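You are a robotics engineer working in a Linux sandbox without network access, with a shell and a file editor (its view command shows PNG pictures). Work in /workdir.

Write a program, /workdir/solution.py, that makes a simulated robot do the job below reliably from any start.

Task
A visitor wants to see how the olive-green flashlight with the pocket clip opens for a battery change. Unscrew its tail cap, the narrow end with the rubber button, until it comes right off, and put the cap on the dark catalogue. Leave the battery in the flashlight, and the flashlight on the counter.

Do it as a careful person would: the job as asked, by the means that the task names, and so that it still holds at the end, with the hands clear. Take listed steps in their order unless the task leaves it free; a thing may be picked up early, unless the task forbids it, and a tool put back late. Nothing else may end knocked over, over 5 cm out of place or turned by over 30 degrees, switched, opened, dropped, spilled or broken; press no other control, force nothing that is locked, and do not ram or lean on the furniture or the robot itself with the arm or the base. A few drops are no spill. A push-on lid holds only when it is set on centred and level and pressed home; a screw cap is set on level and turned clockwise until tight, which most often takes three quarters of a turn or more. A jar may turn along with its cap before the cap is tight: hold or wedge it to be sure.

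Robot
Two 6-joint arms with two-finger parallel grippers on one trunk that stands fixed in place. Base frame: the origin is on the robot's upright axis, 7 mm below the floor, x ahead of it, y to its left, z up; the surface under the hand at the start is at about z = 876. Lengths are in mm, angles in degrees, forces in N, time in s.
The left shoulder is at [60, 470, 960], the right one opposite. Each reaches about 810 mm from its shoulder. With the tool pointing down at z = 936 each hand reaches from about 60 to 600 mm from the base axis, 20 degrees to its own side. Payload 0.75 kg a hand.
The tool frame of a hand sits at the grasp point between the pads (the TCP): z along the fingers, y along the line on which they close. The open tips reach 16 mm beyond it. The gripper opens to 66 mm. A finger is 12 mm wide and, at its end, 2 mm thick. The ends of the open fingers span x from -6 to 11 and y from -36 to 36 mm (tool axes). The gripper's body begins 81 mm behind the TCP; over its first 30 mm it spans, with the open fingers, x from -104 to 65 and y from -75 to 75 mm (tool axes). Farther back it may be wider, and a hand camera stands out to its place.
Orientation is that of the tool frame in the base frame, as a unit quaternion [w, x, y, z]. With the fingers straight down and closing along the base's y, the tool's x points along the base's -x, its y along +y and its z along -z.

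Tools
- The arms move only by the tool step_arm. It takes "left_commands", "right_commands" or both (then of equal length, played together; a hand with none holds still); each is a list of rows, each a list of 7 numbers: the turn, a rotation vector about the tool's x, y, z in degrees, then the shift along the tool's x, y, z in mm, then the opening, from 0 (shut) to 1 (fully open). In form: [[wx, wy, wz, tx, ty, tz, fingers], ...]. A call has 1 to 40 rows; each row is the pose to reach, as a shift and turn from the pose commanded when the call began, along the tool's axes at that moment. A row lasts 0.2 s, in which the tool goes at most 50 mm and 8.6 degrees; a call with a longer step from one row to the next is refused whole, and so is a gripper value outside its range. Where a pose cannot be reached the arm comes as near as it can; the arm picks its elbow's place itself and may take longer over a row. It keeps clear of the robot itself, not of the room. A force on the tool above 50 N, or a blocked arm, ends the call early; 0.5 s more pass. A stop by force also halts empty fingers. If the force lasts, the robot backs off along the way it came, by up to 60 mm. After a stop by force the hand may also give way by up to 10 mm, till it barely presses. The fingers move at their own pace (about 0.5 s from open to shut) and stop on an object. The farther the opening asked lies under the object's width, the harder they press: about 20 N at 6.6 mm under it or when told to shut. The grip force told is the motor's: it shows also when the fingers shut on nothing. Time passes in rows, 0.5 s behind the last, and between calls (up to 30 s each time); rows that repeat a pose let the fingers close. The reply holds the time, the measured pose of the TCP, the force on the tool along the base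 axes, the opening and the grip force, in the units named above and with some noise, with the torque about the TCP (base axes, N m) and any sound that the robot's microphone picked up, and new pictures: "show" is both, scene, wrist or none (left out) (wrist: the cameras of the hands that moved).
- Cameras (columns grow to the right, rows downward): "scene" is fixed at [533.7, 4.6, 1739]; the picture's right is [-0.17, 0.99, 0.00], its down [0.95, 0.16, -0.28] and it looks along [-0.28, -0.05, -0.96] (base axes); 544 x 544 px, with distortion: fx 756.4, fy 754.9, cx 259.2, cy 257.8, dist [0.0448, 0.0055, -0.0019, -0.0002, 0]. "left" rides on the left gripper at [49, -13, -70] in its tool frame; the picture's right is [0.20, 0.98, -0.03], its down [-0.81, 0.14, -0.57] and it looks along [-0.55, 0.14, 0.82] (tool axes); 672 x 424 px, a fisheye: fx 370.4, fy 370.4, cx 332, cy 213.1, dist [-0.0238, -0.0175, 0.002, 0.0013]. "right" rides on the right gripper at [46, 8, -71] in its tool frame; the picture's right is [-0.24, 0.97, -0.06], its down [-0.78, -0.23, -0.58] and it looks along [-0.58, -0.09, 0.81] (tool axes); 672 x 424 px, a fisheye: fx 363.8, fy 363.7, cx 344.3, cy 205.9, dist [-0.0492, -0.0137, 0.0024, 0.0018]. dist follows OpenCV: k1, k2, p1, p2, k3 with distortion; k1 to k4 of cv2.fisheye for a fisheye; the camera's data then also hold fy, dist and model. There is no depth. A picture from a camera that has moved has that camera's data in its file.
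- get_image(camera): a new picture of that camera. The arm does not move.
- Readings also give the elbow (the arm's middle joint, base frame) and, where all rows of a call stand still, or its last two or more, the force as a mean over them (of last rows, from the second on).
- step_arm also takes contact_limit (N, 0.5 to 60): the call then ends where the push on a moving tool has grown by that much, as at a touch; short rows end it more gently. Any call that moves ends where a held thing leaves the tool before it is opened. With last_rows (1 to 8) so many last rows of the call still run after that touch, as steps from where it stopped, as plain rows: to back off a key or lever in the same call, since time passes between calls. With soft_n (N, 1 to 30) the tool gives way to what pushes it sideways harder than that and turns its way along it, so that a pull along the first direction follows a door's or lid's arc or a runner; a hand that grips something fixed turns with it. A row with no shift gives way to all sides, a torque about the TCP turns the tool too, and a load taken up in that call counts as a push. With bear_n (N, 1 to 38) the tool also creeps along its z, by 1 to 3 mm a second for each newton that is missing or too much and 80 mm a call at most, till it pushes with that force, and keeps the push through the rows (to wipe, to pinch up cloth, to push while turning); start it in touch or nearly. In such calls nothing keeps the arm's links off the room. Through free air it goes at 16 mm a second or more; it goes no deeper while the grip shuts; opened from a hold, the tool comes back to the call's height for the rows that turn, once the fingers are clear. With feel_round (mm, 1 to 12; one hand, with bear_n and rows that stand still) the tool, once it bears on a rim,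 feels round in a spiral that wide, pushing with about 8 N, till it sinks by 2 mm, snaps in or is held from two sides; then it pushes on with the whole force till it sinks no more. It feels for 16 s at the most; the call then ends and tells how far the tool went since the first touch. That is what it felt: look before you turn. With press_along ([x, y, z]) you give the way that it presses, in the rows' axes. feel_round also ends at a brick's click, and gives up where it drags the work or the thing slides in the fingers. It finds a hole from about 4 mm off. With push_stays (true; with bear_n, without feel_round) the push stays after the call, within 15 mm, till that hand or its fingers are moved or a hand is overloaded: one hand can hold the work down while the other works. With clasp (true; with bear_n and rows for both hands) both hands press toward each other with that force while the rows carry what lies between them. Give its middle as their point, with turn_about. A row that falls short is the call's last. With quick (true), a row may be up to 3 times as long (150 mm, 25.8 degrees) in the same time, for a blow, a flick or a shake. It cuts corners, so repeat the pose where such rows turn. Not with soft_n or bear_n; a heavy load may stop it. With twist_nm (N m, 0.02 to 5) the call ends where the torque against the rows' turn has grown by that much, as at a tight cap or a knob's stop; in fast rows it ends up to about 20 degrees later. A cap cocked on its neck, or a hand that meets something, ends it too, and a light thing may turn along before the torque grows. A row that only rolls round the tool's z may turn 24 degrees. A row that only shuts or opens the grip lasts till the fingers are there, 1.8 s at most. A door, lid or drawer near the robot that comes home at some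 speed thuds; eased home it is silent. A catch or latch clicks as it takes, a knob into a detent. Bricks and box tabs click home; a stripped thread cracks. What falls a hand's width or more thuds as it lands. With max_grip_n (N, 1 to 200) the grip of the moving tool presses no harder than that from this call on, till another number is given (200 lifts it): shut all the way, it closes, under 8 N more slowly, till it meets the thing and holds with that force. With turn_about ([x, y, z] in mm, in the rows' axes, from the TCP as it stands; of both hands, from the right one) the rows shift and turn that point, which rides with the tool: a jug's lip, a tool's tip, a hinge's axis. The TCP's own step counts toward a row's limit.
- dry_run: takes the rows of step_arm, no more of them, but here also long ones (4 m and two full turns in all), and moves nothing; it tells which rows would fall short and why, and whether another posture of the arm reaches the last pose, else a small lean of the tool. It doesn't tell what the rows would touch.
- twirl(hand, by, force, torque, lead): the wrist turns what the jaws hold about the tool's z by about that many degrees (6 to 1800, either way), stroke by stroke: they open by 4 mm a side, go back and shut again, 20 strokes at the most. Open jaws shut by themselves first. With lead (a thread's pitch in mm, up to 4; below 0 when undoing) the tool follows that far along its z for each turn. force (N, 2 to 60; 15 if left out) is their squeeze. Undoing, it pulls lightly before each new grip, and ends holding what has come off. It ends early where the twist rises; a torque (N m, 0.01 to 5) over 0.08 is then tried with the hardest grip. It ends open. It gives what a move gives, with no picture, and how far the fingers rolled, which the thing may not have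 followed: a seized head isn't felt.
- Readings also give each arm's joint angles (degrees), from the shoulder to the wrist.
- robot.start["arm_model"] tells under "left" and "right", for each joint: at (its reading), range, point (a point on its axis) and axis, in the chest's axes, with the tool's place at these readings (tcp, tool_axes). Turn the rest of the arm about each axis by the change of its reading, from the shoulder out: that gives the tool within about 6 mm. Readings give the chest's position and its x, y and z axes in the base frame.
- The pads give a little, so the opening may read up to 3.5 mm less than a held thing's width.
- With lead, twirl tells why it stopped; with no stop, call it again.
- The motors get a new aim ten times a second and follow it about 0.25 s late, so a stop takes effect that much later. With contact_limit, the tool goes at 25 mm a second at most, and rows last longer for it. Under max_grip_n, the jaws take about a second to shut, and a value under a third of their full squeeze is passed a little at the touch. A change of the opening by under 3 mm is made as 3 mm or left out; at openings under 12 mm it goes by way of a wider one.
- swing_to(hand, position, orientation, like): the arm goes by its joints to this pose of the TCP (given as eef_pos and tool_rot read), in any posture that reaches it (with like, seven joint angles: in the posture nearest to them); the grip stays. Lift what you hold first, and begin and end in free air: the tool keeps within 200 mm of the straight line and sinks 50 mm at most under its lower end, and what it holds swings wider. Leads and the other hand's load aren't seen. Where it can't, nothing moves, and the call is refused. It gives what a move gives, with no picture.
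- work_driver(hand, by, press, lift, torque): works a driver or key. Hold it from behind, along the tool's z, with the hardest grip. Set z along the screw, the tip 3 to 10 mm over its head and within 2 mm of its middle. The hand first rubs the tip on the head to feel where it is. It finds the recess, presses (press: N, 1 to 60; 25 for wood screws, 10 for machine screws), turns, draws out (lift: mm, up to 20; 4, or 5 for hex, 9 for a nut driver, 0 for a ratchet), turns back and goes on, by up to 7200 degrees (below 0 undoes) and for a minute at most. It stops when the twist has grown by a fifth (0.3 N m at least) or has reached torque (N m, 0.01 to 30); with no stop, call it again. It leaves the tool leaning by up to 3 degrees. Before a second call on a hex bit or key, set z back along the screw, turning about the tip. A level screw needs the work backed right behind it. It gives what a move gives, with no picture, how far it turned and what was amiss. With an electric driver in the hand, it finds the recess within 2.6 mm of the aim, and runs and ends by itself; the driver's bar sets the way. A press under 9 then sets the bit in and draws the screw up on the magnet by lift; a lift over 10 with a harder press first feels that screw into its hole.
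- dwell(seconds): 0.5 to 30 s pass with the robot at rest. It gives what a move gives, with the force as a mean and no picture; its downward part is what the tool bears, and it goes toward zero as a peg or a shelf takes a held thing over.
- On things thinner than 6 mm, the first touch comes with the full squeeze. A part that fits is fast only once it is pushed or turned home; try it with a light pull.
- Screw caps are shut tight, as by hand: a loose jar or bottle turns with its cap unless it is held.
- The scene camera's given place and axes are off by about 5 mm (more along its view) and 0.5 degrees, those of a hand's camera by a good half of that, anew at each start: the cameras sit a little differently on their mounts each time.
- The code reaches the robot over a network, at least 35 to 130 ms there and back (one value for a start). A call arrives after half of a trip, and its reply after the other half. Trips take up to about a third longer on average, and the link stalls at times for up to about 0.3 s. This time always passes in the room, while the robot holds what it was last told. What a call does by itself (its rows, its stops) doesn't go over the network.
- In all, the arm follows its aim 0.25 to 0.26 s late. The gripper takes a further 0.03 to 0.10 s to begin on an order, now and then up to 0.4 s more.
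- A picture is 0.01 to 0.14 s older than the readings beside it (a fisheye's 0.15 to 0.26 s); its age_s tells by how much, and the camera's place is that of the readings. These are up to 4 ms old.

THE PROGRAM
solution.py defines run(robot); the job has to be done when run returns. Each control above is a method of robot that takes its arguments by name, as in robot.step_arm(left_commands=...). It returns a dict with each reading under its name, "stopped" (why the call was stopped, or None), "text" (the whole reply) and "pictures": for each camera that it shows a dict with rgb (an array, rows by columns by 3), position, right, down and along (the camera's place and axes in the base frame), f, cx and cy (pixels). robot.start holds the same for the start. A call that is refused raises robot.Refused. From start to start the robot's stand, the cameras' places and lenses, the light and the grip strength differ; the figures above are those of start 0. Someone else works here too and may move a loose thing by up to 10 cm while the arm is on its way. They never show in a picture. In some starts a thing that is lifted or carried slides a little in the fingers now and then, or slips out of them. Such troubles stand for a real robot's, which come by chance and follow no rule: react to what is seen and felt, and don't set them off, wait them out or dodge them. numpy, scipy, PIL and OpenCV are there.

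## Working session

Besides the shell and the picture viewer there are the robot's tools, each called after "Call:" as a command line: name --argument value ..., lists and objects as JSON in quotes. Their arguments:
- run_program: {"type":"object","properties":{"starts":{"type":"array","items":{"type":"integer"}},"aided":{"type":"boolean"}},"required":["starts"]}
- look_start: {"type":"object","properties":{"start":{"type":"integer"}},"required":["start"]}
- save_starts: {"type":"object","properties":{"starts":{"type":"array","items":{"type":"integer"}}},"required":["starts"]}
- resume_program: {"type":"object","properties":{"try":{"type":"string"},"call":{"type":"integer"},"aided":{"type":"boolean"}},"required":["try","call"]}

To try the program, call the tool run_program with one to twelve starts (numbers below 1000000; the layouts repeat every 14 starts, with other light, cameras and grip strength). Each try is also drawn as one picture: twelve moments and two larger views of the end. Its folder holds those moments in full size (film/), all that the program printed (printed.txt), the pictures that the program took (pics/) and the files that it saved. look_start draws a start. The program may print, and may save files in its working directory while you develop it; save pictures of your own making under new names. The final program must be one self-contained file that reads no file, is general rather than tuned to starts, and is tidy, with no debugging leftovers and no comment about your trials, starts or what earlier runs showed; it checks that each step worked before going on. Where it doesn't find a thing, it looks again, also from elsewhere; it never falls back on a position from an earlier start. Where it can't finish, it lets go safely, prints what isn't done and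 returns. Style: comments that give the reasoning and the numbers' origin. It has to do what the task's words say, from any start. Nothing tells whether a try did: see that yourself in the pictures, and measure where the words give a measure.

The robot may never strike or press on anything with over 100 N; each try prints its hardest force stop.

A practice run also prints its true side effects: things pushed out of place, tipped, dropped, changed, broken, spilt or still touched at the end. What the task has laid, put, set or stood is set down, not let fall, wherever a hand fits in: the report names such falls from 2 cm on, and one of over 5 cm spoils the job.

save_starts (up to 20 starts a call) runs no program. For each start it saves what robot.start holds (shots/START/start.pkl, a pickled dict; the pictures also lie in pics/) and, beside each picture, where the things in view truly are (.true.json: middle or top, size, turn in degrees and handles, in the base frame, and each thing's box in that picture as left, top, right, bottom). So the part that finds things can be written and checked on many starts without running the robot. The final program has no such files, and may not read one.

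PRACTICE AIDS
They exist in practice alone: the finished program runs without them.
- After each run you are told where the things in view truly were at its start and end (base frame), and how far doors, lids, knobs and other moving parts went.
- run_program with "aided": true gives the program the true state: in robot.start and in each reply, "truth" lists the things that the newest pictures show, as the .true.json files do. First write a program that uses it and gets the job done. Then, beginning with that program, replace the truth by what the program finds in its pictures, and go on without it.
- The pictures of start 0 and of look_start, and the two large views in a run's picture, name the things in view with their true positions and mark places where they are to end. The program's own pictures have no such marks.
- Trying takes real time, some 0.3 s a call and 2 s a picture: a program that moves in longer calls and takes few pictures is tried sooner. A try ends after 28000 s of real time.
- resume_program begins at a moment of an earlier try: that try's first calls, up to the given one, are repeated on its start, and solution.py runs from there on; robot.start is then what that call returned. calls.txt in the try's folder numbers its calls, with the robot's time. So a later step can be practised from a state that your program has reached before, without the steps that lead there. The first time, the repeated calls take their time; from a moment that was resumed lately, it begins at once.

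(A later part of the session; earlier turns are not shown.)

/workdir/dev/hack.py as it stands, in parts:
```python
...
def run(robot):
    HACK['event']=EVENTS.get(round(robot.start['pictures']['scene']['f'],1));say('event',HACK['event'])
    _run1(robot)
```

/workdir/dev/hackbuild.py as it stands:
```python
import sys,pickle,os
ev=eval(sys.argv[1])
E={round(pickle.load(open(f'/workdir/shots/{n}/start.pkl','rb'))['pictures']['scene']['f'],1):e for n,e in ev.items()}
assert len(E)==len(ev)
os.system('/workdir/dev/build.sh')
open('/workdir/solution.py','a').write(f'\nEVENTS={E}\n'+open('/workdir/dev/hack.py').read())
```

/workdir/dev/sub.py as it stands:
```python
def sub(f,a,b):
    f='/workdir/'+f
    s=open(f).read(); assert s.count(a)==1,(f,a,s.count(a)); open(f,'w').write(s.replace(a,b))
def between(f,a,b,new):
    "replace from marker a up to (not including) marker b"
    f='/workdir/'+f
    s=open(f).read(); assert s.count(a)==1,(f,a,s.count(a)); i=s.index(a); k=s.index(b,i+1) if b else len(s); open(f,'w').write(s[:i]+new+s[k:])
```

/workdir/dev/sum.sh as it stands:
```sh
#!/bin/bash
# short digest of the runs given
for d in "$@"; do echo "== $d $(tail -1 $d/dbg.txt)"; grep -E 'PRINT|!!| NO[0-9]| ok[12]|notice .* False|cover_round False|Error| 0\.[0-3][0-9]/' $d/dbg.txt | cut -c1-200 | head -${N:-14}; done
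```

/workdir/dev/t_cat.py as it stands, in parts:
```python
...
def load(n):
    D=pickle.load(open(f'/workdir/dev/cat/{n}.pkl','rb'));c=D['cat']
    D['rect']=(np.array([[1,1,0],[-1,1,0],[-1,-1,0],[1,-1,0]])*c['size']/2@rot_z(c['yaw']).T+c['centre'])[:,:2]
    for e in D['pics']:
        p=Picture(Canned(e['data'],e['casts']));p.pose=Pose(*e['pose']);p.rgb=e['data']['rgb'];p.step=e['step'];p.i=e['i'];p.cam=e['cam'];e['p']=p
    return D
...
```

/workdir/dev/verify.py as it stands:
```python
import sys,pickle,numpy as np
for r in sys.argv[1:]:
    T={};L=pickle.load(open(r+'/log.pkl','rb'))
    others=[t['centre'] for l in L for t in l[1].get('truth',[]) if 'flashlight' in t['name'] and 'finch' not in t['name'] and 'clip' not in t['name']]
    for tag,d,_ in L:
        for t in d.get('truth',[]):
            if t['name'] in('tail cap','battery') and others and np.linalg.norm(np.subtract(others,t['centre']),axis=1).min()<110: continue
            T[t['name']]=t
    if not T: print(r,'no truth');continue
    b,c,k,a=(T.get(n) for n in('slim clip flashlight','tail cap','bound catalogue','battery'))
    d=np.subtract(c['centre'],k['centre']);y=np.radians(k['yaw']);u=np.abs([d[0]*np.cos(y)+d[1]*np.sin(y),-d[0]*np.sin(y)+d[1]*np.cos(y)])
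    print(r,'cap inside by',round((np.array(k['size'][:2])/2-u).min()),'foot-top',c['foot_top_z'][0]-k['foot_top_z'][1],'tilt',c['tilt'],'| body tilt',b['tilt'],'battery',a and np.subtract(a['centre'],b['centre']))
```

Call:
run_program --starts '[14,16,15,18,19,28,20,35]' --aided true

```text
start 14: the program ran to its end; ended at 276 s after 147 calls; force stops 0; side effects: none; picture: runs/027_start14/film.png
truly, at the start (base frame, mm): slim clip flashlight middle [490.0, -43.0, 929.0], turned -14.0 degrees; finch flashlight tail switch middle [490.0, -43.0, 1008.0], slid to -0.0 (shut 0.0, open 2.0); tail cap middle [490.0, -43.0, 995.0], turned -14.0 degrees; finch flashlight pocket clip middle [487.0, -55.0, 956.0], turned to -0.0 degrees (shut 0.0, open 6.0); bound catalogue middle [437.0, -221.0, 880.0], turned -93.0 degrees; lid middle [502.0, -461.0, 1071.0], turned -103.0 degrees; lid middle [638.0, -368.0, 1071.0], turned -58.0 degrees; water bottle middle [502.0, -461.0, 975.0], turned -103.0 degrees; water bottle middle [638.0, -368.0, 975.0], turned -58.0 degrees
truly, at the end (base frame, mm): slim clip flashlight middle [495.0, -56.0, 929.0], turned -9.0 degrees; lid middle [502.0, -461.0, 1071.0], turned -103.0 degrees; lid middle [638.0, -368.0, 1071.0], turned -58.0 degrees
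truly, parts that move: finch flashlight tail switch slides from 0 (shut) to 2 (open) mm: -0 at the start, -0 to -0 on the way, -0 at the end; finch flashlight pocket clip turns from 0 (shut) to 6 (open) degrees: -0 at the start, -0 to -0 on the way, -0 at the end; wren flashlight tail switch slides from 0 (shut) to 2 (open) mm: -0 at the start, -0 to -0 on the way, -0 at the end; flashlights drawer slides from 0 (shut) to 353 (open) mm: 43.9 at the start, 43.9 to 43.9 on the way, 43.9 at the end; vole flashlight tail switch slides from 0 (shut) to 2 (open) mm: -0 at the start, -0 to -0 on the way, -0 at the end; tester contact arm turns from 0 (shut) to 100 (open) degrees: -0 at the start, -0 to -0 on the way, -0 at the end
Done.

start 16: the program ran to its end; ended at 418 s after 233 calls; force stops 0; side effects: none; picture: runs/027_start16/film.png
truly, at the start (base frame, mm): slim clip flashlight middle [118.0, 836.0, 1024.0], turned 82.0 degrees; lid middle [-37.0, 815.0, 1182.0], turned 130.0 degrees; finch flashlight tail switch middle [118.0, 836.0, 1112.0], slid to -0.0 (shut 0.0, open 3.0); tail cap middle [118.0, 836.0, 1097.0], turned 82.0 degrees; water bottle middle [-37.0, 815.0, 1075.0], turned 130.0 degrees; finch flashlight pocket clip middle [132.0, 834.0, 1054.0], turned to -0.0 degrees (shut 0.0, open 6.0); bound catalogue middle [286.0, 776.0, 969.0], turned -6.0 degrees; spec card middle [140.0, 1088.0, 1002.0], turned -4.0 degrees; spec card middle [-40.0, 1107.0, 1002.0], turned -5.0 degrees; slim fluted flashlight middle [139.0, 1156.0, 1063.0], turned -4.0 degrees
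truly, at the end (base frame, mm): slim clip flashlight middle [112.0, 840.0, 1024.0], turned 84.0 degrees; finch flashlight tail switch middle [288.0, 798.0, 1001.0], slid to -0.0 (shut 0.0, open 3.0); tail cap middle [288.0, 798.0, 986.0], turned -164.0 degrees; battery middle [112.0, 839.0, 1064.0], turned 97.0 degrees; finch flashlight pocket clip middle [126.0, 838.0, 1054.0], turned to -0.0 degrees (shut 0.0, open 6.0); bound catalogue middle [285.0, 769.0, 969.0], turned -5.0 degrees
truly, parts that move: finch flashlight tail switch slides from 0 (shut) to 3 (open) mm: -0 at the start, -0 to -0 on the way, -0 at the end; finch flashlight pocket clip turns from 0 (shut) to 6 (open) degrees: -0 at the start, -0 to -0 on the way, -0 at the end; wren flashlight tail switch slides from 0 (shut) to 3 (open) mm: -0 at the start, -0 to -0 on the way, -0 at the end; stoat flashlight tail switch slides from 0 (shut) to 3 (open) mm: -0 at the start, -0 to -0 on the way, -0 at the end; flashlights drawer slides from 0 (shut) to 396 (open) mm: 0 at the start, 0 to 0 on the way, 0 at the end
Done.

start 15: the program ran to its end; ended at 333 s after 159 calls; force stops 0; side effects: none; picture: runs/027_start15/film.png
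truly, at the start (base frame, mm): slim clip flashlight middle [578.0, 30.0, 921.0], turned 9.0 degrees; finch flashlight tail switch middle [578.0, 30.0, 1000.0], slid to -0.0 (shut 0.0, open 2.0); tail cap middle [578.0, 30.0, 987.0], turned 9.0 degrees; bound catalogue middle [536.0, -143.0, 871.0], turned -87.0 degrees; finch flashlight pocket clip middle [580.0, 17.0, 948.0], turned to -0.0 degrees (shut 0.0, open 6.0); lid middle [586.0, -335.0, 1063.0], turned -152.0 degrees; water bottle middle [586.0, -335.0, 967.0], turned -152.0 degrees
truly, at the end (base frame, mm): slim clip flashlight middle [579.0, 33.0, 921.0], turned 12.0 degrees; lid middle [586.0, -335.0, 1063.0], turned -152.0 degrees
truly, parts that move: finch flashlight tail switch slides from 0 (shut) to 2 (open) mm: -0 at the start, -0 to -0 on the way, -0 at the end; finch flashlight pocket clip turns from 0 (shut) to 6 (open) degrees: -0 at the start, -0 to -0 on the way, -0 at the end; wren flashlight tail switch slides from 0 (shut) to 2 (open) mm: -0 at the start, -0 to -0 on the way, -0 at the end; kite flashlight pocket clip turns from 0 (shut) to 6 (open) degrees: -0 at the start, -0 to -0 on the way, -0 at the end; tester contact arm turns from 0 (shut) to 100 (open) degrees: -0 at the start, -0 to -0 on the way, -0 at the end; vole flashlight tail switch slides from 0 (shut) to 2 (open) mm: -0 at the start, -0 to -0 on the way, -0 at the end
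Done.

start 18: the program ran to its end; ended at 309 s after 152 calls; force stops 0; side effects: none; picture: runs/027_start18/film.png
truly, at the start (base frame, mm): slim clip flashlight middle [421.0, 761.0, 1055.0], turned 60.0 degrees
truly, at the end (base frame, mm): slim clip flashlight middle [423.0, 754.0, 1055.0], turned 51.0 degrees; lid middle [271.0, 856.0, 1218.0], turned -69.0 degrees; battery middle [423.0, 755.0, 1096.0], turned 56.0 degrees; finch flashlight pocket clip middle [434.0, 745.0, 1086.0], turned to -0.0 degrees (shut 0.0, open 6.0); water bottle middle [271.0, 856.0, 1108.0], turned -69.0 degrees; finch flashlight tail switch middle [491.0, 601.0, 1031.0], slid to -0.0 (shut 0.0, open 3.0); tail cap middle [491.0, 601.0, 1016.0], turned -46.0 degrees
truly, parts that move: finch flashlight tail switch slides from 0 (shut) to 3 (open) mm: -0 at the start, -0 to -0 on the way, -0 at the end; finch flashlight pocket clip turns from 0 (shut) to 6 (open) degrees: -0 at the start, -0 to -0 on the way, -0 at the end; wren flashlight tail switch slides from 0 (shut) to 3 (open) mm: -0 at the start, -0 to -0 on the way, -0 at the end; flashlights drawer slides from 0 (shut) to 407 (open) mm: 0 at the start, 0 to 0 on the way, 0 at the end; vole flashlight tail switch slides from 0 (shut) to 3 (open) mm: -0 at the start, -0 to -0 on the way, -0 at the end; stoat flashlight tail switch slides from 0 (shut) to 3 (open) mm: -0 at the start, -0 to -0 on the way, -0 at the end
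Done.

start 19: the program ran to its end; ended at 312 s after 156 calls; force stops 0; side effects: none; picture: runs/027_start19/film.png
truly, at the start (base frame, mm): slim clip flashlight middle [147.0, -842.0, 1050.0], turned -77.0 degrees; tail cap middle [147.0, -842.0, 1125.0], turned -77.0 degrees; lid middle [277.0, -779.0, 1212.0], turned 12.0 degrees; lid middle [267.0, -645.0, 1212.0], turned 127.0 degrees; water bottle middle [277.0, -779.0, 1102.0], turned 12.0 degrees; water bottle middle [267.0, -645.0, 1102.0], turned 127.0 degrees; bound catalogue middle [-49.0, -829.0, 994.0], turned -174.0 degrees; tumbler middle [-292.0, -789.0, 1037.0], turned -79.0 degrees; spec card middle [163.0, -1109.0, 1028.0], turned -172.0 degrees
truly, at the end (base frame, mm): slim clip flashlight middle [140.0, -838.0, 1050.0], turned -66.0 degrees; lid middle [267.0, -645.0, 1212.0], turned 127.0 degrees; lid middle [277.0, -779.0, 1212.0], turned 12.0 degrees; water bottle middle [267.0, -645.0, 1102.0], turned 127.0 degrees; water bottle middle [277.0, -779.0, 1102.0], turned 12.0 degrees; battery middle [140.0, -838.0, 1091.0], turned -47.0 degrees; finch flashlight pocket clip middle [127.0, -844.0, 1080.0], turned to -0.0 degrees (shut 0.0, open 6.0)
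truly, parts that move: finch flashlight tail switch slides from 0 (shut) to 3 (open) mm: -0 at the start, -0 to -0 on the way, -0 at the end; finch flashlight pocket clip turns from 0 (shut) to 6 (open) degrees: -0 at the start, -0 to -0 on the way, -0 at the end; wren flashlight tail switch slides from 0 (shut) to 3 (open) mm: -0 at the start, -0 to -0 on the way, -0 at the end; flashlights drawer slides from 0 (shut) to 405 (open) mm: 0 at the start, 0 to 0 on the way, 0 at the end
Done.

start 28: the program ran to its end; ended at 304 s after 156 calls; force stops 0; side effects: none; picture: runs/027_start28/film.png
truly, at the start (base frame, mm): slim clip flashlight middle [490.0, -44.0, 929.0], turned -14.0 degrees; finch flashlight tail switch middle [490.0, -44.0, 1008.0], slid to -0.0 (shut 0.0, open 2.0); tail cap middle [490.0, -44.0, 995.0], turned -14.0 degrees; finch flashlight pocket clip middle [487.0, -56.0, 956.0], turned to -0.0 degrees (shut 0.0, open 6.0); bound catalogue middle [437.0, -221.0, 880.0], turned -93.0 degrees; lid middle [502.0, -461.0, 1071.0], turned -103.0 degrees; lid middle [638.0, -369.0, 1071.0], turned -58.0 degrees; water bottle middle [502.0, -461.0, 975.0], turned -103.0 degrees; water bottle middle [638.0, -369.0, 975.0], turned -58.0 degrees
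truly, at the end (base frame, mm): slim clip flashlight middle [488.0, -48.0, 929.0], turned -3.0 degrees; lid middle [502.0, -461.0, 1071.0], turned -103.0 degrees; lid middle [638.0, -369.0, 1071.0], turned -58.0 degrees
truly, parts that move: finch flashlight tail switch slides from 0 (shut) to 2 (open) mm: -0 at the start, -0 to -0 on the way, -0 at the end; finch flashlight pocket clip turns from 0 (shut) to 6 (open) degrees: -0 at the start, -0 to -0 on the way, -0 at the end; wren flashlight tail switch slides from 0 (shut) to 2 (open) mm: -0 at the start, -0 to -0 on the way, -0 at the end; flashlights drawer slides from 0 (shut) to 353 (open) mm: 43.9 at the start, 43.9 to 43.9 on the way, 43.9 at the end; stoat flashlight tail switch slides from 0 (shut) to 2 (open) mm: -0 at the start, -0 to -0 on the way, -0 at the end; kite flashlight pocket clip turns from 0 (shut) to 6 (open) degrees: -0 at the start, -0 to -0 on the way, -0 at the end
Done.

start 20: the program ran to its end; ended at 294 s after 160 calls; force stops 0; side effects: none; picture: runs/027_start20/film.png
truly, at the start (base frame, mm): slim clip flashlight middle [530.0, 505.0, 1056.0], turned -16.0 degrees; order card middle [356.0, -550.0, 996.0], turned -86.0 degrees; rubber stamp middle [493.0, -614.0, 1037.0], turned -90.0 degrees; finch flashlight tail switch middle [530.0, 505.0, 1146.0], slid to -0.0 (shut 0.0, open 3.0); tail cap middle [530.0, 505.0, 1131.0], turned -16.0 degrees; finch flashlight pocket clip middle [527.0, 491.0, 1087.0], turned to -0.0 degrees (shut 0.0, open 6.0); bound catalogue middle [495.0, 321.0, 1000.0], turned -90.0 degrees; pen middle [334.0, -762.0, 1001.0], turned -65.0 degrees; ink pad middle [444.0, -752.0, 1003.0], turned -90.0 degrees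; ink pad lid middle [519.0, -752.0, 1006.0], turned to 180.0 degrees (shut 0.0, open 180.0); battery middle [647.0, -598.0, 1036.0], turned 180.0 degrees; mug middle [372.0, 682.0, 1046.0], turned -127.0 degrees; battery middle [647.0, -651.0, 1036.0], turned 180.0 degrees; lumen meter zero key middle [711.0, -499.0, 1063.0], slid to -0.0 (shut 0.0, open 2.0); lumen meter power key middle [711.0, -368.0, 1063.0], slid to -0.0 (shut 0.0, open 2.0); battery middle [647.0, -704.0, 1036.0], turned 180.0 degrees
truly, at the end (base frame, mm): slim clip flashlight middle [533.0, 492.0, 1056.0], turned -16.0 degrees; battery middle [533.0, 492.0, 1097.0], turned -12.0 degrees; finch flashlight pocket clip middle [529.0, 478.0, 1087.0], turned to -0.0 degrees (shut 0.0, open 6.0); lid middle [531.0, 712.0, 1218.0], turned -116.0 degrees; finch flashlight tail switch middle [497.0, 334.0, 1032.0], slid to -0.0 (shut 0.0, open 3.0); tail cap middle [497.0, 334.0, 1017.0], turned -27.0 degrees; mug middle [372.0, 682.0, 1046.0], turned -127.0 degrees; bound catalogue middle [495.0, 321.0, 1000.0], turned -90.0 degrees; water bottle middle [531.0, 712.0, 1108.0], turned -116.0 degrees
truly, parts that move: finch flashlight tail switch slides from 0 (shut) to 3 (open) mm: -0 at the start, -0 to -0 on the way, -0 at the end; finch flashlight pocket clip turns from 0 (shut) to 6 (open) degrees: -0 at the start, -0 to -0 on the way, -0 at the end; ink pad lid turns from 0 (shut) to 180 (open) degrees: 180 at the start, 180 to 180 on the way, 180 at the end; lumen meter zero key slides from 0 (shut) to 2 (open) mm: -0 at the start, -0 to -0 on the way, -0 at the end; lumen meter power key slides from 0 (shut) to 2 (open) mm: -0 at the start, -0 to -0 on the way, -0 at the end; wren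 flashlight tail switch slides from 0 (shut) to 3 (open) mm: -0 at the start, -0 to -0 on the way, -0 at the end; tester contact arm turns from 0 (shut) to 100 (open) degrees: -0 at the start, -0 to -0 on the way, -0 at the end; stoat flashlight tail switch slides from 0 (shut) to 3 (open) mm: -0 at the start, -0 to -0 on the way, -0 at the end
Done.

start 35: the program ran to its end; ended at 311 s after 161 calls; force stops 0; side effects: none; picture: runs/027_start35/film.png
truly, at the start (base frame, mm): slim clip flashlight middle [520.0, 31.0, 914.0], turned 13.0 degrees; finch flashlight tail switch middle [520.0, 31.0, 993.0], slid to -0.0 (shut 0.0, open 2.0); tail cap middle [520.0, 31.0, 980.0], turned 13.0 degrees; finch flashlight pocket clip middle [523.0, 18.0, 941.0], turned to -0.0 degrees (shut 0.0, open 6.0); bound catalogue middle [483.0, -140.0, 865.0], turned -88.0 degrees; lid middle [662.0, 50.0, 1056.0], turned 71.0 degrees; water bottle middle [662.0, 50.0, 960.0], turned 71.0 degrees
truly, at the end (base frame, mm): slim clip flashlight middle [518.0, 35.0, 914.0], turned -14.0 degrees
truly, parts that move: finch flashlight tail switch slides from 0 (shut) to 2 (open) mm: -0 at the start, -0 to -0 on the way, -0 at the end; finch flashlight pocket clip turns from 0 (shut) to 6 (open) degrees: -0 at the start, -0 to -0 on the way, -0 at the end; wren flashlight tail switch slides from 0 (shut) to 2 (open) mm: -0 at the start, -0 to -0 on the way, -0 at the end; tester contact arm turns from 0 (shut) to 100 (open) degrees: -0 at the start, -0 to -0 on the way, -0 at the end; kite flashlight pocket clip turns from 0 (shut) to 6 (open) degrees: -0 at the start, -0 to -0 on the way, -0 at the end; stoat flashlight tail switch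 slides from 0 (shut) to 2 (open) mm: -0 at the start, -0 to -0 on the way, -0 at the end; vole flashlight tail switch slides from 0 (shut) to 2 (open) mm: -0 at the start, -0 to -0 on the way, -0 at the end
Done.
```

```bash
cd /workdir && dev/sum.sh runs/027* | grep -v Done | cut -c1-140; python dev/verify.py runs/027*; cat > dev/steps.sh <<'E'
#!/bin/bash
for d in "$@"; do echo $d $(grep -c 'fingers . 0 ' $d/dbg.txt) $(grep -E '^\[[0-9]+ [0-9]+s\] [A-Z_]+$' $d/dbg.txt | grep -vE 'SEARCH|SET_DOWN|SURVEY|WITHDRAW' | awk '{print tolower($3)}' | tr '\n' ' '); done | grep -v ' confirm fetch pass_on unscrew lay_cap take_back stand check$'
E
chmod +x dev/steps.sh; dev/steps.sh runs/027*
sed -i "s/\['pictures'\]\['scene'\]\['f'\],1)/['left_eef_pos'][1],0)/" dev/hack.py dev/hackbuild.py
python - <<'E'
exec(open('/workdir/dev/sub.py').read())
sub('dev/hack.py',"round(robot.start['left_eef_pos'][1],0)","round(sum(c['f']*c['cx'] for c in robot.start['pictures'].values()))")
sub('dev/hackbuild.py',"round(pickle.load(open(f'/workdir/shots/{n}/start.pkl','rb'))['left_eef_pos'][1],0)","round(sum(c['f']*c['cx'] for c in pickle.load(open(f'/workdir/shots/{n}/start.pkl','rb'))['pictures'].values()))")
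E
python dev/hackbuild.py "{14:('drop','pass_on',65,1),16:('drop','pass_on',65,1),15:('drop','pass_on',65,1),18:('drop','lay_cap',-90,1),19:('move',[60,60,0]),28:('cat',[-30,-95,0]),20:('drop','stand',-50,1),35:('move',[-25,25,0])}" && grep ^EVENTS solution.py
```

```text
== runs/027_start14 [147 276s] real 432 cpu 24
== runs/027_start15 [159 333s] real 494 cpu 30
== runs/027_start16 [233 418s] real 637 cpu 46
[121 245s]   see#23 l fla ok1 0.51/0.60 inn [3 -5 0 3 -1] L 142.7 tilt 35 err [3 3 8] 32
[132 267s]   see#26 l fla ok1 0.63/0.72 inn [-1 -8 -1 -4 1] L 142.7 tilt 4 err [11 -1 5] 5
== runs/027_start18 [152 309s] real 500 cpu 29
== runs/027_start19 [156 312s] real 530 cpu 30
== runs/027_start20 [160 294s] real 477 cpu 29
== runs/027_start28 [156 304s] real 463 cpu 27
[56 100s]   see#10 l fla ok0 0.34/0.54 inn [1 1 2 1 -1] L 127.5 tilt 22 err [-7 4 11] 21
== runs/027_start35 [161 311s] real 466 cpu 30
runs/027_start14 cap inside by 36 foot-top 0.0 tilt 0 | body tilt 0 battery [ 0.  0. 36.]
runs/027_start15 cap inside by 56 foot-top 0.0 tilt 0 | body tilt 0 battery [-1.  0. 36.]
runs/027_start16 cap inside by 79 foot-top 0.0 tilt 0 | body tilt 0 battery [ 0. -1. 40.]
runs/027_start18 cap inside by 46 foot-top 0.0 tilt 0 | body tilt 0 battery [ 0.  1. 41.]
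runs/027_start19 cap inside by 47 foot-top 0.0 tilt 0 | body tilt 0 battery [ 0.  0. 41.]
runs/027_start20 cap inside by 66 foot-top 0.0 tilt 0 | body tilt 0 battery [ 0.  0. 41.]
runs/027_start28 cap inside by 59 foot-top 0.0 tilt 0 | body tilt 0 battery [ 0.  0. 36.]
runs/027_start35 cap inside by 38 foot-top 0.0 tilt 0 | body tilt 0 battery [-1.  0. 36.]
runs/027_start16 8 confirm fetch pass_on unscrew lay_cap take_back stand check fetch_cap lay_cap check fetch_cap lay_cap check
EVENTS={435015: ('drop', 'pass_on', 65, 1), 338497: ('drop', 'pass_on', 65, 1), 441380: ('drop', 'pass_on', 65, 1), 458436: ('drop', 'lay_cap', -90, 1), 333568: ('move', [60, 60, 0]), 436686: ('cat', [-30, -95, 0]), 355351: ('drop', 'stand', -50, 1), 448719: ('move', [-25, 25, 0])}cat: write error: Broken pipe
```

Call:
run_program --starts '[14,16,15,18,19,28,20,35]' --aided true

```text
start 14: the program ran to its end; ended at 323 s after 170 calls; force stops 0; side effects: none; picture: runs/028_start14/film.png
truly, at the start (base frame, mm): slim clip flashlight middle [490.0, -43.0, 929.0], turned -14.0 degrees; finch flashlight tail switch middle [490.0, -43.0, 1008.0], slid to -0.0 (shut 0.0, open 2.0); tail cap middle [490.0, -43.0, 995.0], turned -14.0 degrees; finch flashlight pocket clip middle [487.0, -55.0, 956.0], turned to -0.0 degrees (shut 0.0, open 6.0); bound catalogue middle [437.0, -221.0, 880.0], turned -93.0 degrees; lid middle [502.0, -461.0, 1071.0], turned -103.0 degrees; lid middle [638.0, -368.0, 1071.0], turned -58.0 degrees; water bottle middle [502.0, -461.0, 975.0], turned -103.0 degrees; water bottle middle [638.0, -368.0, 975.0], turned -58.0 degrees
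truly, at the end (base frame, mm): slim clip flashlight middle [480.0, -65.0, 929.0], turned -9.0 degrees; lid middle [502.0, -461.0, 1071.0], turned -103.0 degrees; lid middle [638.0, -368.0, 1071.0], turned -58.0 degrees
truly, parts that move: finch flashlight tail switch slides from 0 (shut) to 2 (open) mm: -0 at the start, -0 to -0 on the way, -0 at the end; finch flashlight pocket clip turns from 0 (shut) to 6 (open) degrees: -0 at the start, -0 to -0 on the way, -0 at the end; wren flashlight tail switch slides from 0 (shut) to 2 (open) mm: -0 at the start, -0 to -0 on the way, -0 at the end; flashlights drawer slides from 0 (shut) to 353 (open) mm: 43.9 at the start, 43.9 to 43.9 on the way, 43.9 at the end; kite flashlight pocket clip turns from 0 (shut) to 6 (open) degrees: -0 at the start, -0 to -0 on the way, -0 at the end
Mishap: no clear way for the left arm.
Done.

start 16: the program ran to its end; ended at 214 s after 135 calls; force stops 0; side effects: finch was pushed out of place; picture: runs/028_start16/film.png
truly, at the start (base frame, mm): slim clip flashlight middle [118.0, 836.0, 1024.0], turned 82.0 degrees; lid middle [-37.0, 815.0, 1182.0], turned 130.0 degrees; finch flashlight tail switch middle [118.0, 836.0, 1112.0], slid to -0.0 (shut 0.0, open 3.0); tail cap middle [118.0, 836.0, 1097.0], turned 82.0 degrees; water bottle middle [-37.0, 815.0, 1075.0], turned 130.0 degrees; finch flashlight pocket clip middle [132.0, 834.0, 1054.0], turned to -0.0 degrees (shut 0.0, open 6.0); bound catalogue middle [286.0, 776.0, 969.0], turned -6.0 degrees; spec card middle [140.0, 1088.0, 1002.0], turned -4.0 degrees; spec card middle [-40.0, 1107.0, 1002.0], turned -5.0 degrees; slim fluted flashlight middle [139.0, 1156.0, 1063.0],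 turned -4.0 degrees
truly, at the end (base frame, mm): slim clip flashlight middle [117.0, 906.0, 978.0], turned 5.0 degrees
truly, parts that move: finch flashlight tail switch slides from 0 (shut) to 3 (open) mm: -0 at the start, -0 to -0 on the way, -0 at the end; finch flashlight pocket clip turns from 0 (shut) to 6 (open) degrees: -0 at the start, -0 to -0 on the way, -0 at the end; wren flashlight tail switch slides from 0 (shut) to 3 (open) mm: -0 at the start, -0 to -0 on the way, -0 at the end
Mishap: the left hand has lost what it held.
Mishap: no clear way for the left arm.
Mishap: no clear way for the left arm.
Mishap: no clear way for the left arm.
Mishap: no clear way for the left arm.
Mishap: no clear way for the left arm.
Mishap: no clear way for the left arm.
Mishap: no clear way for the left arm.
Mishap: no clear way for the left arm.
Mishap: no clear way for the left arm.
Not done: the cap is still on; the cap is not on the catalogue; the flashlight does not stand on the counter.

start 15: the program ran to its end; ended at 386 s after 189 calls; force stops 0; side effects: none; picture: runs/028_start15/film.png
truly, at the start (base frame, mm): slim clip flashlight middle [578.0, 30.0, 921.0], turned 9.0 degrees; finch flashlight tail switch middle [578.0, 30.0, 1000.0], slid to -0.0 (shut 0.0, open 2.0); tail cap middle [578.0, 30.0, 987.0], turned 9.0 degrees; bound catalogue middle [536.0, -143.0, 871.0], turned -87.0 degrees; finch flashlight pocket clip middle [580.0, 17.0, 948.0], turned to -0.0 degrees (shut 0.0, open 6.0); lid middle [586.0, -335.0, 1063.0], turned -152.0 degrees; water bottle middle [586.0, -335.0, 967.0], turned -152.0 degrees
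truly, at the end (base frame, mm): slim clip flashlight middle [547.0, 27.0, 921.0], turned 27.0 degrees; lid middle [586.0, -335.0, 1063.0], turned -152.0 degrees
truly, parts that move: finch flashlight tail switch slides from 0 (shut) to 2 (open) mm: -0 at the start, -0 to -0 on the way, -0 at the end; finch flashlight pocket clip turns from 0 (shut) to 6 (open) degrees: -0 at the start, -0 to -0 on the way, -0 at the end; wren flashlight tail switch slides from 0 (shut) to 2 (open) mm: -0 at the start, -0 to -0 on the way, -0 at the end; kite flashlight pocket clip turns from 0 (shut) to 6 (open) degrees: -0 at the start, -0 to -0 on the way, -0 at the end; tester contact arm turns from 0 (shut) to 100 (open) degrees: -0 at the start, -0 to -0 on the way, -0 at the end
Mishap: no clear way for the left arm.
Mishap: the right arm stopped (stopped in row 6 (right hand): the held thing left the tool; the commanded pose is now the measured one).
Mishap: the right hand has lost what it held.
Done.

start 18: the program ran to its end; ended at 583 s after 317 calls; force stops 2, the hardest at 50 N; side effects: none; picture: runs/028_start18/film.png
truly, at the start (base frame, mm): slim clip flashlight middle [421.0, 761.0, 1055.0], turned 60.0 degrees
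truly, at the end (base frame, mm): slim clip flashlight middle [423.0, 753.0, 1055.0], turned 67.0 degrees; lid middle [271.0, 856.0, 1218.0], turned -69.0 degrees; battery middle [423.0, 753.0, 1096.0], turned 72.0 degrees; finch flashlight pocket clip middle [437.0, 748.0, 1086.0], turned to -0.0 degrees (shut 0.0, open 6.0); water bottle middle [271.0, 856.0, 1108.0], turned -69.0 degrees; finch flashlight tail switch middle [565.0, 587.0, 1031.0], slid to -0.0 (shut 0.0, open 3.0)
truly, parts that move: finch flashlight tail switch slides from 0 (shut) to 3 (open) mm: -0 at the start, -0 to -0 on the way, -0 at the end; finch flashlight pocket clip turns from 0 (shut) to 6 (open) degrees: -0 at the start, -0 to -0 on the way, -0 at the end; wren flashlight tail switch slides from 0 (shut) to 3 (open) mm: -0 at the start, -0 to -0 on the way, -0 at the end; flashlights drawer slides from 0 (shut) to 407 (open) mm: 0 at the start, 0 to 0 on the way, 0 at the end; stoat flashlight tail switch slides from 0 (shut) to 3 (open) mm: -0 at the start, -0 to -0 on the way, -0 at the end
Mishap: the left hand has lost what it held.
Mishap: no clear way for the left arm.
Mishap: the left arm stopped (stopped in row 4 (left hand): the force on the tool passed its limit at 50 N (the readings are from after the stop); the commanded pose is now the measured one).
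Mishap: the cap is not where it was.
Mishap: the cap is not where it was.
Mishap: the left arm stopped (stopped in row 4 (left hand): the force on the tool passed its limit at 50 N (the readings are from after the stop); the commanded pose is now the measured one).
Mishap: the cap is not where it was.
Mishap: the cap is not where it was.
Mishap: the cap is not where it was.
Mishap: the cap is not where it was.
Not done: the cap is not on the catalogue.

start 19: the program ran to its end; ended at 338 s after 168 calls; force stops 0; side effects: none; picture: runs/028_start19/film.png
truly, at the start (base frame, mm): slim clip flashlight middle [147.0, -842.0, 1050.0], turned -77.0 degrees; tail cap middle [147.0, -842.0, 1125.0], turned -77.0 degrees; lid middle [277.0, -779.0, 1212.0], turned 12.0 degrees; lid middle [267.0, -645.0, 1212.0], turned 127.0 degrees; water bottle middle [277.0, -779.0, 1102.0], turned 12.0 degrees; water bottle middle [267.0, -645.0, 1102.0], turned 127.0 degrees; bound catalogue middle [-49.0, -829.0, 994.0], turned -174.0 degrees; tumbler middle [-292.0, -789.0, 1037.0], turned -79.0 degrees; spec card middle [163.0, -1109.0, 1028.0], turned -172.0 degrees
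truly, at the end (base frame, mm): slim clip flashlight middle [151.0, -840.0, 1050.0], turned -76.0 degrees; lid middle [267.0, -645.0, 1212.0], turned 127.0 degrees; lid middle [277.0, -779.0, 1212.0], turned 12.0 degrees; water bottle middle [267.0, -645.0, 1102.0], turned 127.0 degrees; water bottle middle [277.0, -779.0, 1102.0], turned 12.0 degrees; battery middle [151.0, -840.0, 1091.0], turned -63.0 degrees; finch flashlight pocket clip middle [137.0, -843.0, 1080.0], turned to -0.0 degrees (shut 0.0, open 6.0)
truly, parts that move: finch flashlight tail switch slides from 0 (shut) to 3 (open) mm: -0 at the start, -0 to -0 on the way, -0 at the end; finch flashlight pocket clip turns from 0 (shut) to 6 (open) degrees: -0 at the start, -0 to -0 on the way, -0 at the end; wren flashlight tail switch slides from 0 (shut) to 3 (open) mm: -0 at the start, -0 to -0 on the way, -0 at the end
Mishap: no clear way for the right arm.
Done.

start 28: the program ran to its end; ended at 300 s after 157 calls; force stops 0; side effects: none; picture: runs/028_start28/film.png
truly, at the start (base frame, mm): slim clip flashlight middle [490.0, -44.0, 929.0], turned -14.0 degrees; finch flashlight tail switch middle [490.0, -44.0, 1008.0], slid to -0.0 (shut 0.0, open 2.0); tail cap middle [490.0, -44.0, 995.0], turned -14.0 degrees; finch flashlight pocket clip middle [487.0, -56.0, 956.0], turned to -0.0 degrees (shut 0.0, open 6.0); bound catalogue middle [437.0, -221.0, 880.0], turned -93.0 degrees; lid middle [502.0, -461.0, 1071.0], turned -103.0 degrees; lid middle [638.0, -369.0, 1071.0], turned -58.0 degrees; water bottle middle [502.0, -461.0, 975.0], turned -103.0 degrees; water bottle middle [638.0, -369.0, 975.0], turned -58.0 degrees
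truly, at the end (base frame, mm): slim clip flashlight middle [490.0, -47.0, 929.0], turned -3.0 degrees; lid middle [502.0, -461.0, 1071.0], turned -103.0 degrees; lid middle [638.0, -369.0, 1071.0], turned -58.0 degrees
truly, parts that move: finch flashlight tail switch slides from 0 (shut) to 2 (open) mm: -0 at the start, -0 to -0 on the way, -0 at the end; finch flashlight pocket clip turns from 0 (shut) to 6 (open) degrees: -0 at the start, -0 to -0 on the way, -0 at the end; wren flashlight tail switch slides from 0 (shut) to 2 (open) mm: -0 at the start, -0 to -0 on the way, -0 at the end; flashlights drawer slides from 0 (shut) to 353 (open) mm: 43.9 at the start, 43.9 to 43.9 on the way, 43.9 at the end; stoat flashlight tail switch slides from 0 (shut) to 2 (open) mm: -0 at the start, -0 to -0 on the way, -0 at the end; tester contact arm turns from 0 (shut) to 100 (open) degrees: -0 at the start, -0 to -0 on the way, -0 at the end
Done.

start 20: the program ran to its end; ended at 289 s after 151 calls; force stops 0; side effects: none; picture: runs/028_start20/film.png
truly, at the start (base frame, mm): slim clip flashlight middle [530.0, 505.0, 1056.0], turned -16.0 degrees; order card middle [356.0, -550.0, 996.0], turned -86.0 degrees; rubber stamp middle [493.0, -614.0, 1037.0], turned -90.0 degrees; finch flashlight tail switch middle [530.0, 505.0, 1146.0], slid to -0.0 (shut 0.0, open 3.0); tail cap middle [530.0, 505.0, 1131.0], turned -16.0 degrees; finch flashlight pocket clip middle [527.0, 491.0, 1087.0], turned to -0.0 degrees (shut 0.0, open 6.0); bound catalogue middle [495.0, 321.0, 1000.0], turned -90.0 degrees; pen middle [334.0, -762.0, 1001.0], turned -65.0 degrees; ink pad middle [444.0, -752.0, 1003.0], turned -90.0 degrees;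 ink pad lid middle [519.0, -752.0, 1006.0], turned to 180.0 degrees (shut 0.0, open 180.0); battery middle [647.0, -598.0, 1036.0], turned 180.0 degrees; mug middle [372.0, 682.0, 1046.0], turned -127.0 degrees; battery middle [647.0, -651.0, 1036.0], turned 180.0 degrees; lumen meter zero key middle [711.0, -499.0, 1063.0], slid to -0.0 (shut 0.0, open 2.0); lumen meter power key middle [711.0, -368.0, 1063.0], slid to -0.0 (shut 0.0, open 2.0); battery middle [647.0, -704.0, 1036.0], turned 180.0 degrees
truly, at the end (base frame, mm): slim clip flashlight middle [524.0, 496.0, 1056.0], turned -15.0 degrees; battery middle [524.0, 496.0, 1097.0], turned -16.0 degrees; finch flashlight pocket clip middle [520.0, 482.0, 1087.0], turned to -0.0 degrees (shut 0.0, open 6.0); finch flashlight tail switch middle [509.0, 325.0, 1032.0], slid to -0.0 (shut 0.0, open 3.0); lid middle [531.0, 712.0, 1218.0], turned -116.0 degrees; tail cap middle [509.0, 325.0, 1017.0], turned 18.0 degrees; bound catalogue middle [495.0, 321.0, 1000.0], turned -90.0 degrees; order card middle [356.0, -550.0, 996.0], turned -86.0 degrees
truly, parts that move: finch flashlight tail switch slides from 0 (shut) to 3 (open) mm: -0 at the start, -0 to -0 on the way, -0 at the end; finch flashlight pocket clip turns from 0 (shut) to 6 (open) degrees: -0 at the start, -0 to -0 on the way, -0 at the end; ink pad lid turns from 0 (shut) to 180 (open) degrees: 180 at the start, 180 to 180 on the way, 180 at the end; lumen meter zero key slides from 0 (shut) to 2 (open) mm: -0 at the start, -0 to -0 on the way, -0 at the end; lumen meter power key slides from 0 (shut) to 2 (open) mm: -0 at the start, -0 to -0 on the way, -0 at the end; wren flashlight tail switch slides from 0 (shut) to 3 (open) mm: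 -0 at the start, -0 to -0 on the way, -0 at the end; stoat flashlight tail switch slides from 0 (shut) to 3 (open) mm: -0 at the start, -0 to -0 on the way, -0 at the end; vole flashlight tail switch slides from 0 (shut) to 3 (open) mm: -0 at the start, -0 to -0 on the way, -0 at the end
Mishap: the left hand has lost what it held.
Done.

start 35: the program ran to its end; ended at 385 s after 193 calls; force stops 0; side effects: finch/cap was dropped, not set down; picture: runs/028_start35/film.png
truly, at the start (base frame, mm): slim clip flashlight middle [520.0, 31.0, 914.0], turned 13.0 degrees; finch flashlight tail switch middle [520.0, 31.0, 993.0], slid to -0.0 (shut 0.0, open 2.0); tail cap middle [520.0, 31.0, 980.0], turned 13.0 degrees; finch flashlight pocket clip middle [523.0, 18.0, 941.0], turned to -0.0 degrees (shut 0.0, open 6.0); bound catalogue middle [483.0, -140.0, 865.0], turned -88.0 degrees; lid middle [662.0, 50.0, 1056.0], turned 71.0 degrees; water bottle middle [662.0, 50.0, 960.0], turned 71.0 degrees
truly, at the end (base frame, mm): slim clip flashlight middle [495.0, 55.0, 914.0], turned 135.0 degrees
truly, parts that move: finch flashlight tail switch slides from 0 (shut) to 2 (open) mm: -0 at the start, -0 to -0 on the way, -0 at the end; finch flashlight pocket clip turns from 0 (shut) to 6 (open) degrees: -0 at the start, -0 to -0 on the way, -0 at the end; wren flashlight tail switch slides from 0 (shut) to 2 (open) mm: -0 at the start, -0 to -0 on the way, -0 at the end; tester contact arm turns from 0 (shut) to 100 (open) degrees: -0 at the start, -0 to -0 on the way, -0 at the end; kite flashlight pocket clip turns from 0 (shut) to 6 (open) degrees: -0 at the start, -0 to -0 on the way, -0 at the end; vole flashlight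 tail switch slides from 0 (shut) to 2 (open) mm: -0 at the start, -0 to -0 on the way, -0 at the end
Mishap: the flashlight is not where it was.
Mishap: the left hand can't reach that far.
Done.
```

```bash
cd /workdir; f(){ grep -vE 'creep|settle|SEARCH' runs/028_start$1/dbg.txt | sed -n "$2" | cut -c1-135; }; echo == 14; f 14 '/PASS_ON/,/UNSCREW/p'; echo == 16; f 16 '/DROP/,+32p'; echo == 15; f 15 '/PASS_ON/,/UNSCREW/p' | grep -v see#
```

```text
== 14
[40 67s] PASS_ON
[40 67s]  meeting [385 -103 1018] tilt 22 lean 84
[41 70s] ** DROP [490.3 -74 1027] [0.2 0.4 -0.9]
[43 73s]  go r [490 -74 1028] q [40 30 57 7 69 -18]
[44 73s]   see#7 r fla NO0 0.17/0.40 inn [0 0 0 0 0] L 130.8 tilt 1 err [21 -26 52] 1
[44 73s] PRINT Mishap: no clear way for the left arm.
[44 73s] RECOVER
[45 75s]   fingers l 66 -> 66.0 F [1.4 0.3 5.7]
[46 76s]   fingers r 0 -> 21.0 F [3.3 4.2 -0.2]
[46 76s] PASS_ON
[46 76s]  meeting [385 -103 1018] tilt 22 lean 84
[47 81s]  go r [361 -133 1113] q [36 -3 93 33 60 -77]
[48 81s]   see#8 r fla NO0 0.16/0.35 inn [0 -1 -1 -1 -1] L 130.8 tilt 22 err [7 -32 46] 21
[49 89s]  go l [410 -21 1077] q [38 35 56 61 72 -88]
[51 92s]   see#9 l fla ok2 0.89/0.95 inn [12 22 -62 -1 2] L 131.4 tilt 20 err [18 -14 8] 21
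[53 98s]   see#10 l fla ok0 0.63/0.90 inn [-10 2 0 0 -1] L 130.9 tilt 20 err [15 -10 8] 21
[55 101s]   see#11 l fla ok0 0.92/0.82 inn [-1 -1 -1 0 -2] L 130.6 tilt 20 err [13 -11 9] 21
[58 105s]   see#12 l fla ok0 0.60/0.61 inn [-1 2 -3 1 -1] L 131.0 tilt 20 err [11 -11 12] 21
[64 112s]   see#13 l fla ok0 0.49/0.48 inn [-1 3 0 0 -1] L 130.4 tilt 20 err [9 -9 13] 21
[66 116s]   fingers l 0 -> 22.8 F [-16.3 17.1 -0.2]
[68 119s]   fingers r 44 -> 44.0 F [-0.3 0.9 -4.5]
[70 122s]   fingers r 66 -> 66.0 F [4.5 3.8 -2.7]
[71 122s]   see#14 r fla ok0 0.69/0.67 inn [2 -11 -6 2 -1] L 130.9 tilt 21 err [6 -10 5] 21
[71 122s] UNSCREW
== 16
[45 74s] ** DROP [138 836.1 1120.6] [0 0 -1]
[47 78s] PRINT Mishap: the left hand has lost what it held.
[47 78s] RECOVER
[48 79s]   fingers l 0 -> 0.0 F [-1 0.1 -6.7]
[49 80s]   fingers r 66 -> 65.9 F [-0.8 -3.6 -1.3]
[51 83s]   fingers l 44 -> 44.5 F [0.5 5 3]
[53 86s]   fingers l 66 -> 65.9 F [-4.3 -17.1 -17.2]
[53 86s] FETCH
[54 89s]  go l [212 798 1090] q [-51 10 78 -29 110 16]
[55 89s]   notice flashlight True [125 928 971] [-0.2 1 0]
[55 89s]  landing l [303 761 987] cost 1.1 lean 0
[55 89s]  landing r [246 697 986] cost 2571.2 lean 24
[56 91s]   fingers l 44 -> 44.0 F [-1.2 -0.3 2.6]
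[56 91s] PRINT Mishap: no clear way for the left arm.
[56 91s] RECOVER
[57 93s]   fingers l 44 -> 44.0 F [-1.7 -1.3 1.5]
[58 94s]   fingers r 66 -> 65.9 F [-0.6 -3.2 -1.3]
[60 96s]   fingers l 44 -> 44.0 F [0.2 0.9 -0.4]
[62 100s]   fingers l 66 -> 65.9 F [-8.5 -8.4 -6.9]
[62 100s] FETCH
[63 104s]  go l [176 883 1118] q [-67 14 61 -16 103 42]
[64 104s]   see#7 l fla ok0 0.71/0.77 inn [0 2 -2 0 0] L 147.2 tilt 93 err [12 8 -7] 92
[64 104s]   notice flashlight True [126 929 971] [-0.2 1 0]
[64 104s]  landing l [303 761 987] cost 1.1 lean 0
[64 104s]  landing r [246 697 986] cost 2571.2 lean 24
[65 106s]   fingers l 44 -> 44.0 F [0 -0.7 -6.4]
[65 106s] PRINT Mishap: no clear way for the left arm.
[65 106s] RECOVER
[66 108s]   fingers l 44 -> 44.0 F [0.8 1 -5]
[67 109s]   fingers r 66 -> 65.9 F [-0.6 -3.5 -1.1]
[69 112s]   fingers l 44 -> 44.0 F [4.1 9.6 7.1]
[71 115s]   fingers l 66 -> 65.9 F [-10.6 -23.2 -21.8]
[71 115s] FETCH
== 15
[46 84s] PASS_ON
[46 84s]  meeting [421 -74 994] tilt 21 lean 84
[47 87s] ** DROP [580.3 26.9 1003.1] [0.6 0.5 -0.7]
[49 91s]  go r [580 28 1001] q [45 51 34 -7 46 10]
[50 91s] PRINT Mishap: no clear way for the left arm.
[50 91s] RECOVER
[51 93s]   fingers l 66 -> 66.0 F [-0.5 4.8 -9.1]
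[52 94s]   fingers r 0 -> 19.2 F [4.6 4.2 0.3]
[52 94s] PASS_ON
[52 94s]  meeting [414 -77 994] tilt 21 lean 84
[53 98s] !! step_arm stopped in row 6 (right hand): the held thing left the tool; the commanded pose is now the measured one ["right jo
[54 99s] PRINT Mishap: the right arm stopped (stopped in row 6 (right hand): the held thing left the tool; the commanded pose is now th
[54 99s] RECOVER
[55 100s] PRINT Mishap: the right hand has lost what it held.
[55 100s] RECOVER
[56 102s]   fingers l 66 -> 66.0 F [-2.7 0.1 -5.4]
[57 103s]   fingers r 0 -> 0.0 F [0.5 0.7 5]
[59 106s]   fingers r 44 -> 44.5 F [-9.4 -10.5 -3.5]
[61 109s]   fingers r 66 -> 66.0 F [16.7 17.7 6.2]
[61 109s] FETCH
[62 113s]  go r [464 -75 983] q [36 29 68 26 65 15]
[63 113s]   notice flashlight True [549 21 926] [0 0 1]
[63 113s]  landing l [474 -131 883] cost 174.0 lean 24
[63 113s]  grip l cost 1.0 lean 35 az 45
[63 113s]  landing r [519 -152 885] cost 3.1 lean 6
[63 113s]  grip r cost 3.3 lean 45 az 120
[63 113s]  grip r cost 3.3 lean 45 az 120
[64 115s]   fingers r 66 -> 66.0 F [-3.9 -1.9 2.2]
[65 118s]  go r [509 -2 999] q [50 34 62 -20 44 30]
[76 136s]   fingers r 0 -> 21.5 F [-15.7 -19.7 -0.9]
[78 139s]   trace right 0 [536 -148] 0.94
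[78 139s] PASS_ON
[78 139s]  meeting [402 -92 994] tilt 21 lean 85
[79 146s]  go r [379 -117 1087] q [30 3 98 59 59 -106]
[81 154s]  go l [437 -8 1048] q [35 41 53 66 76 -95]
[92 171s]   fingers l 0 -> 25.0 F [-16.9 17.7 -0.3]
[94 174s]   fingers r 44 -> 44.2 F [-0.1 0.7 -2.5]
[96 178s]   fingers r 66 -> 66.0 F [2 2.5 -7.9]
[97 178s] UNSCREW
```

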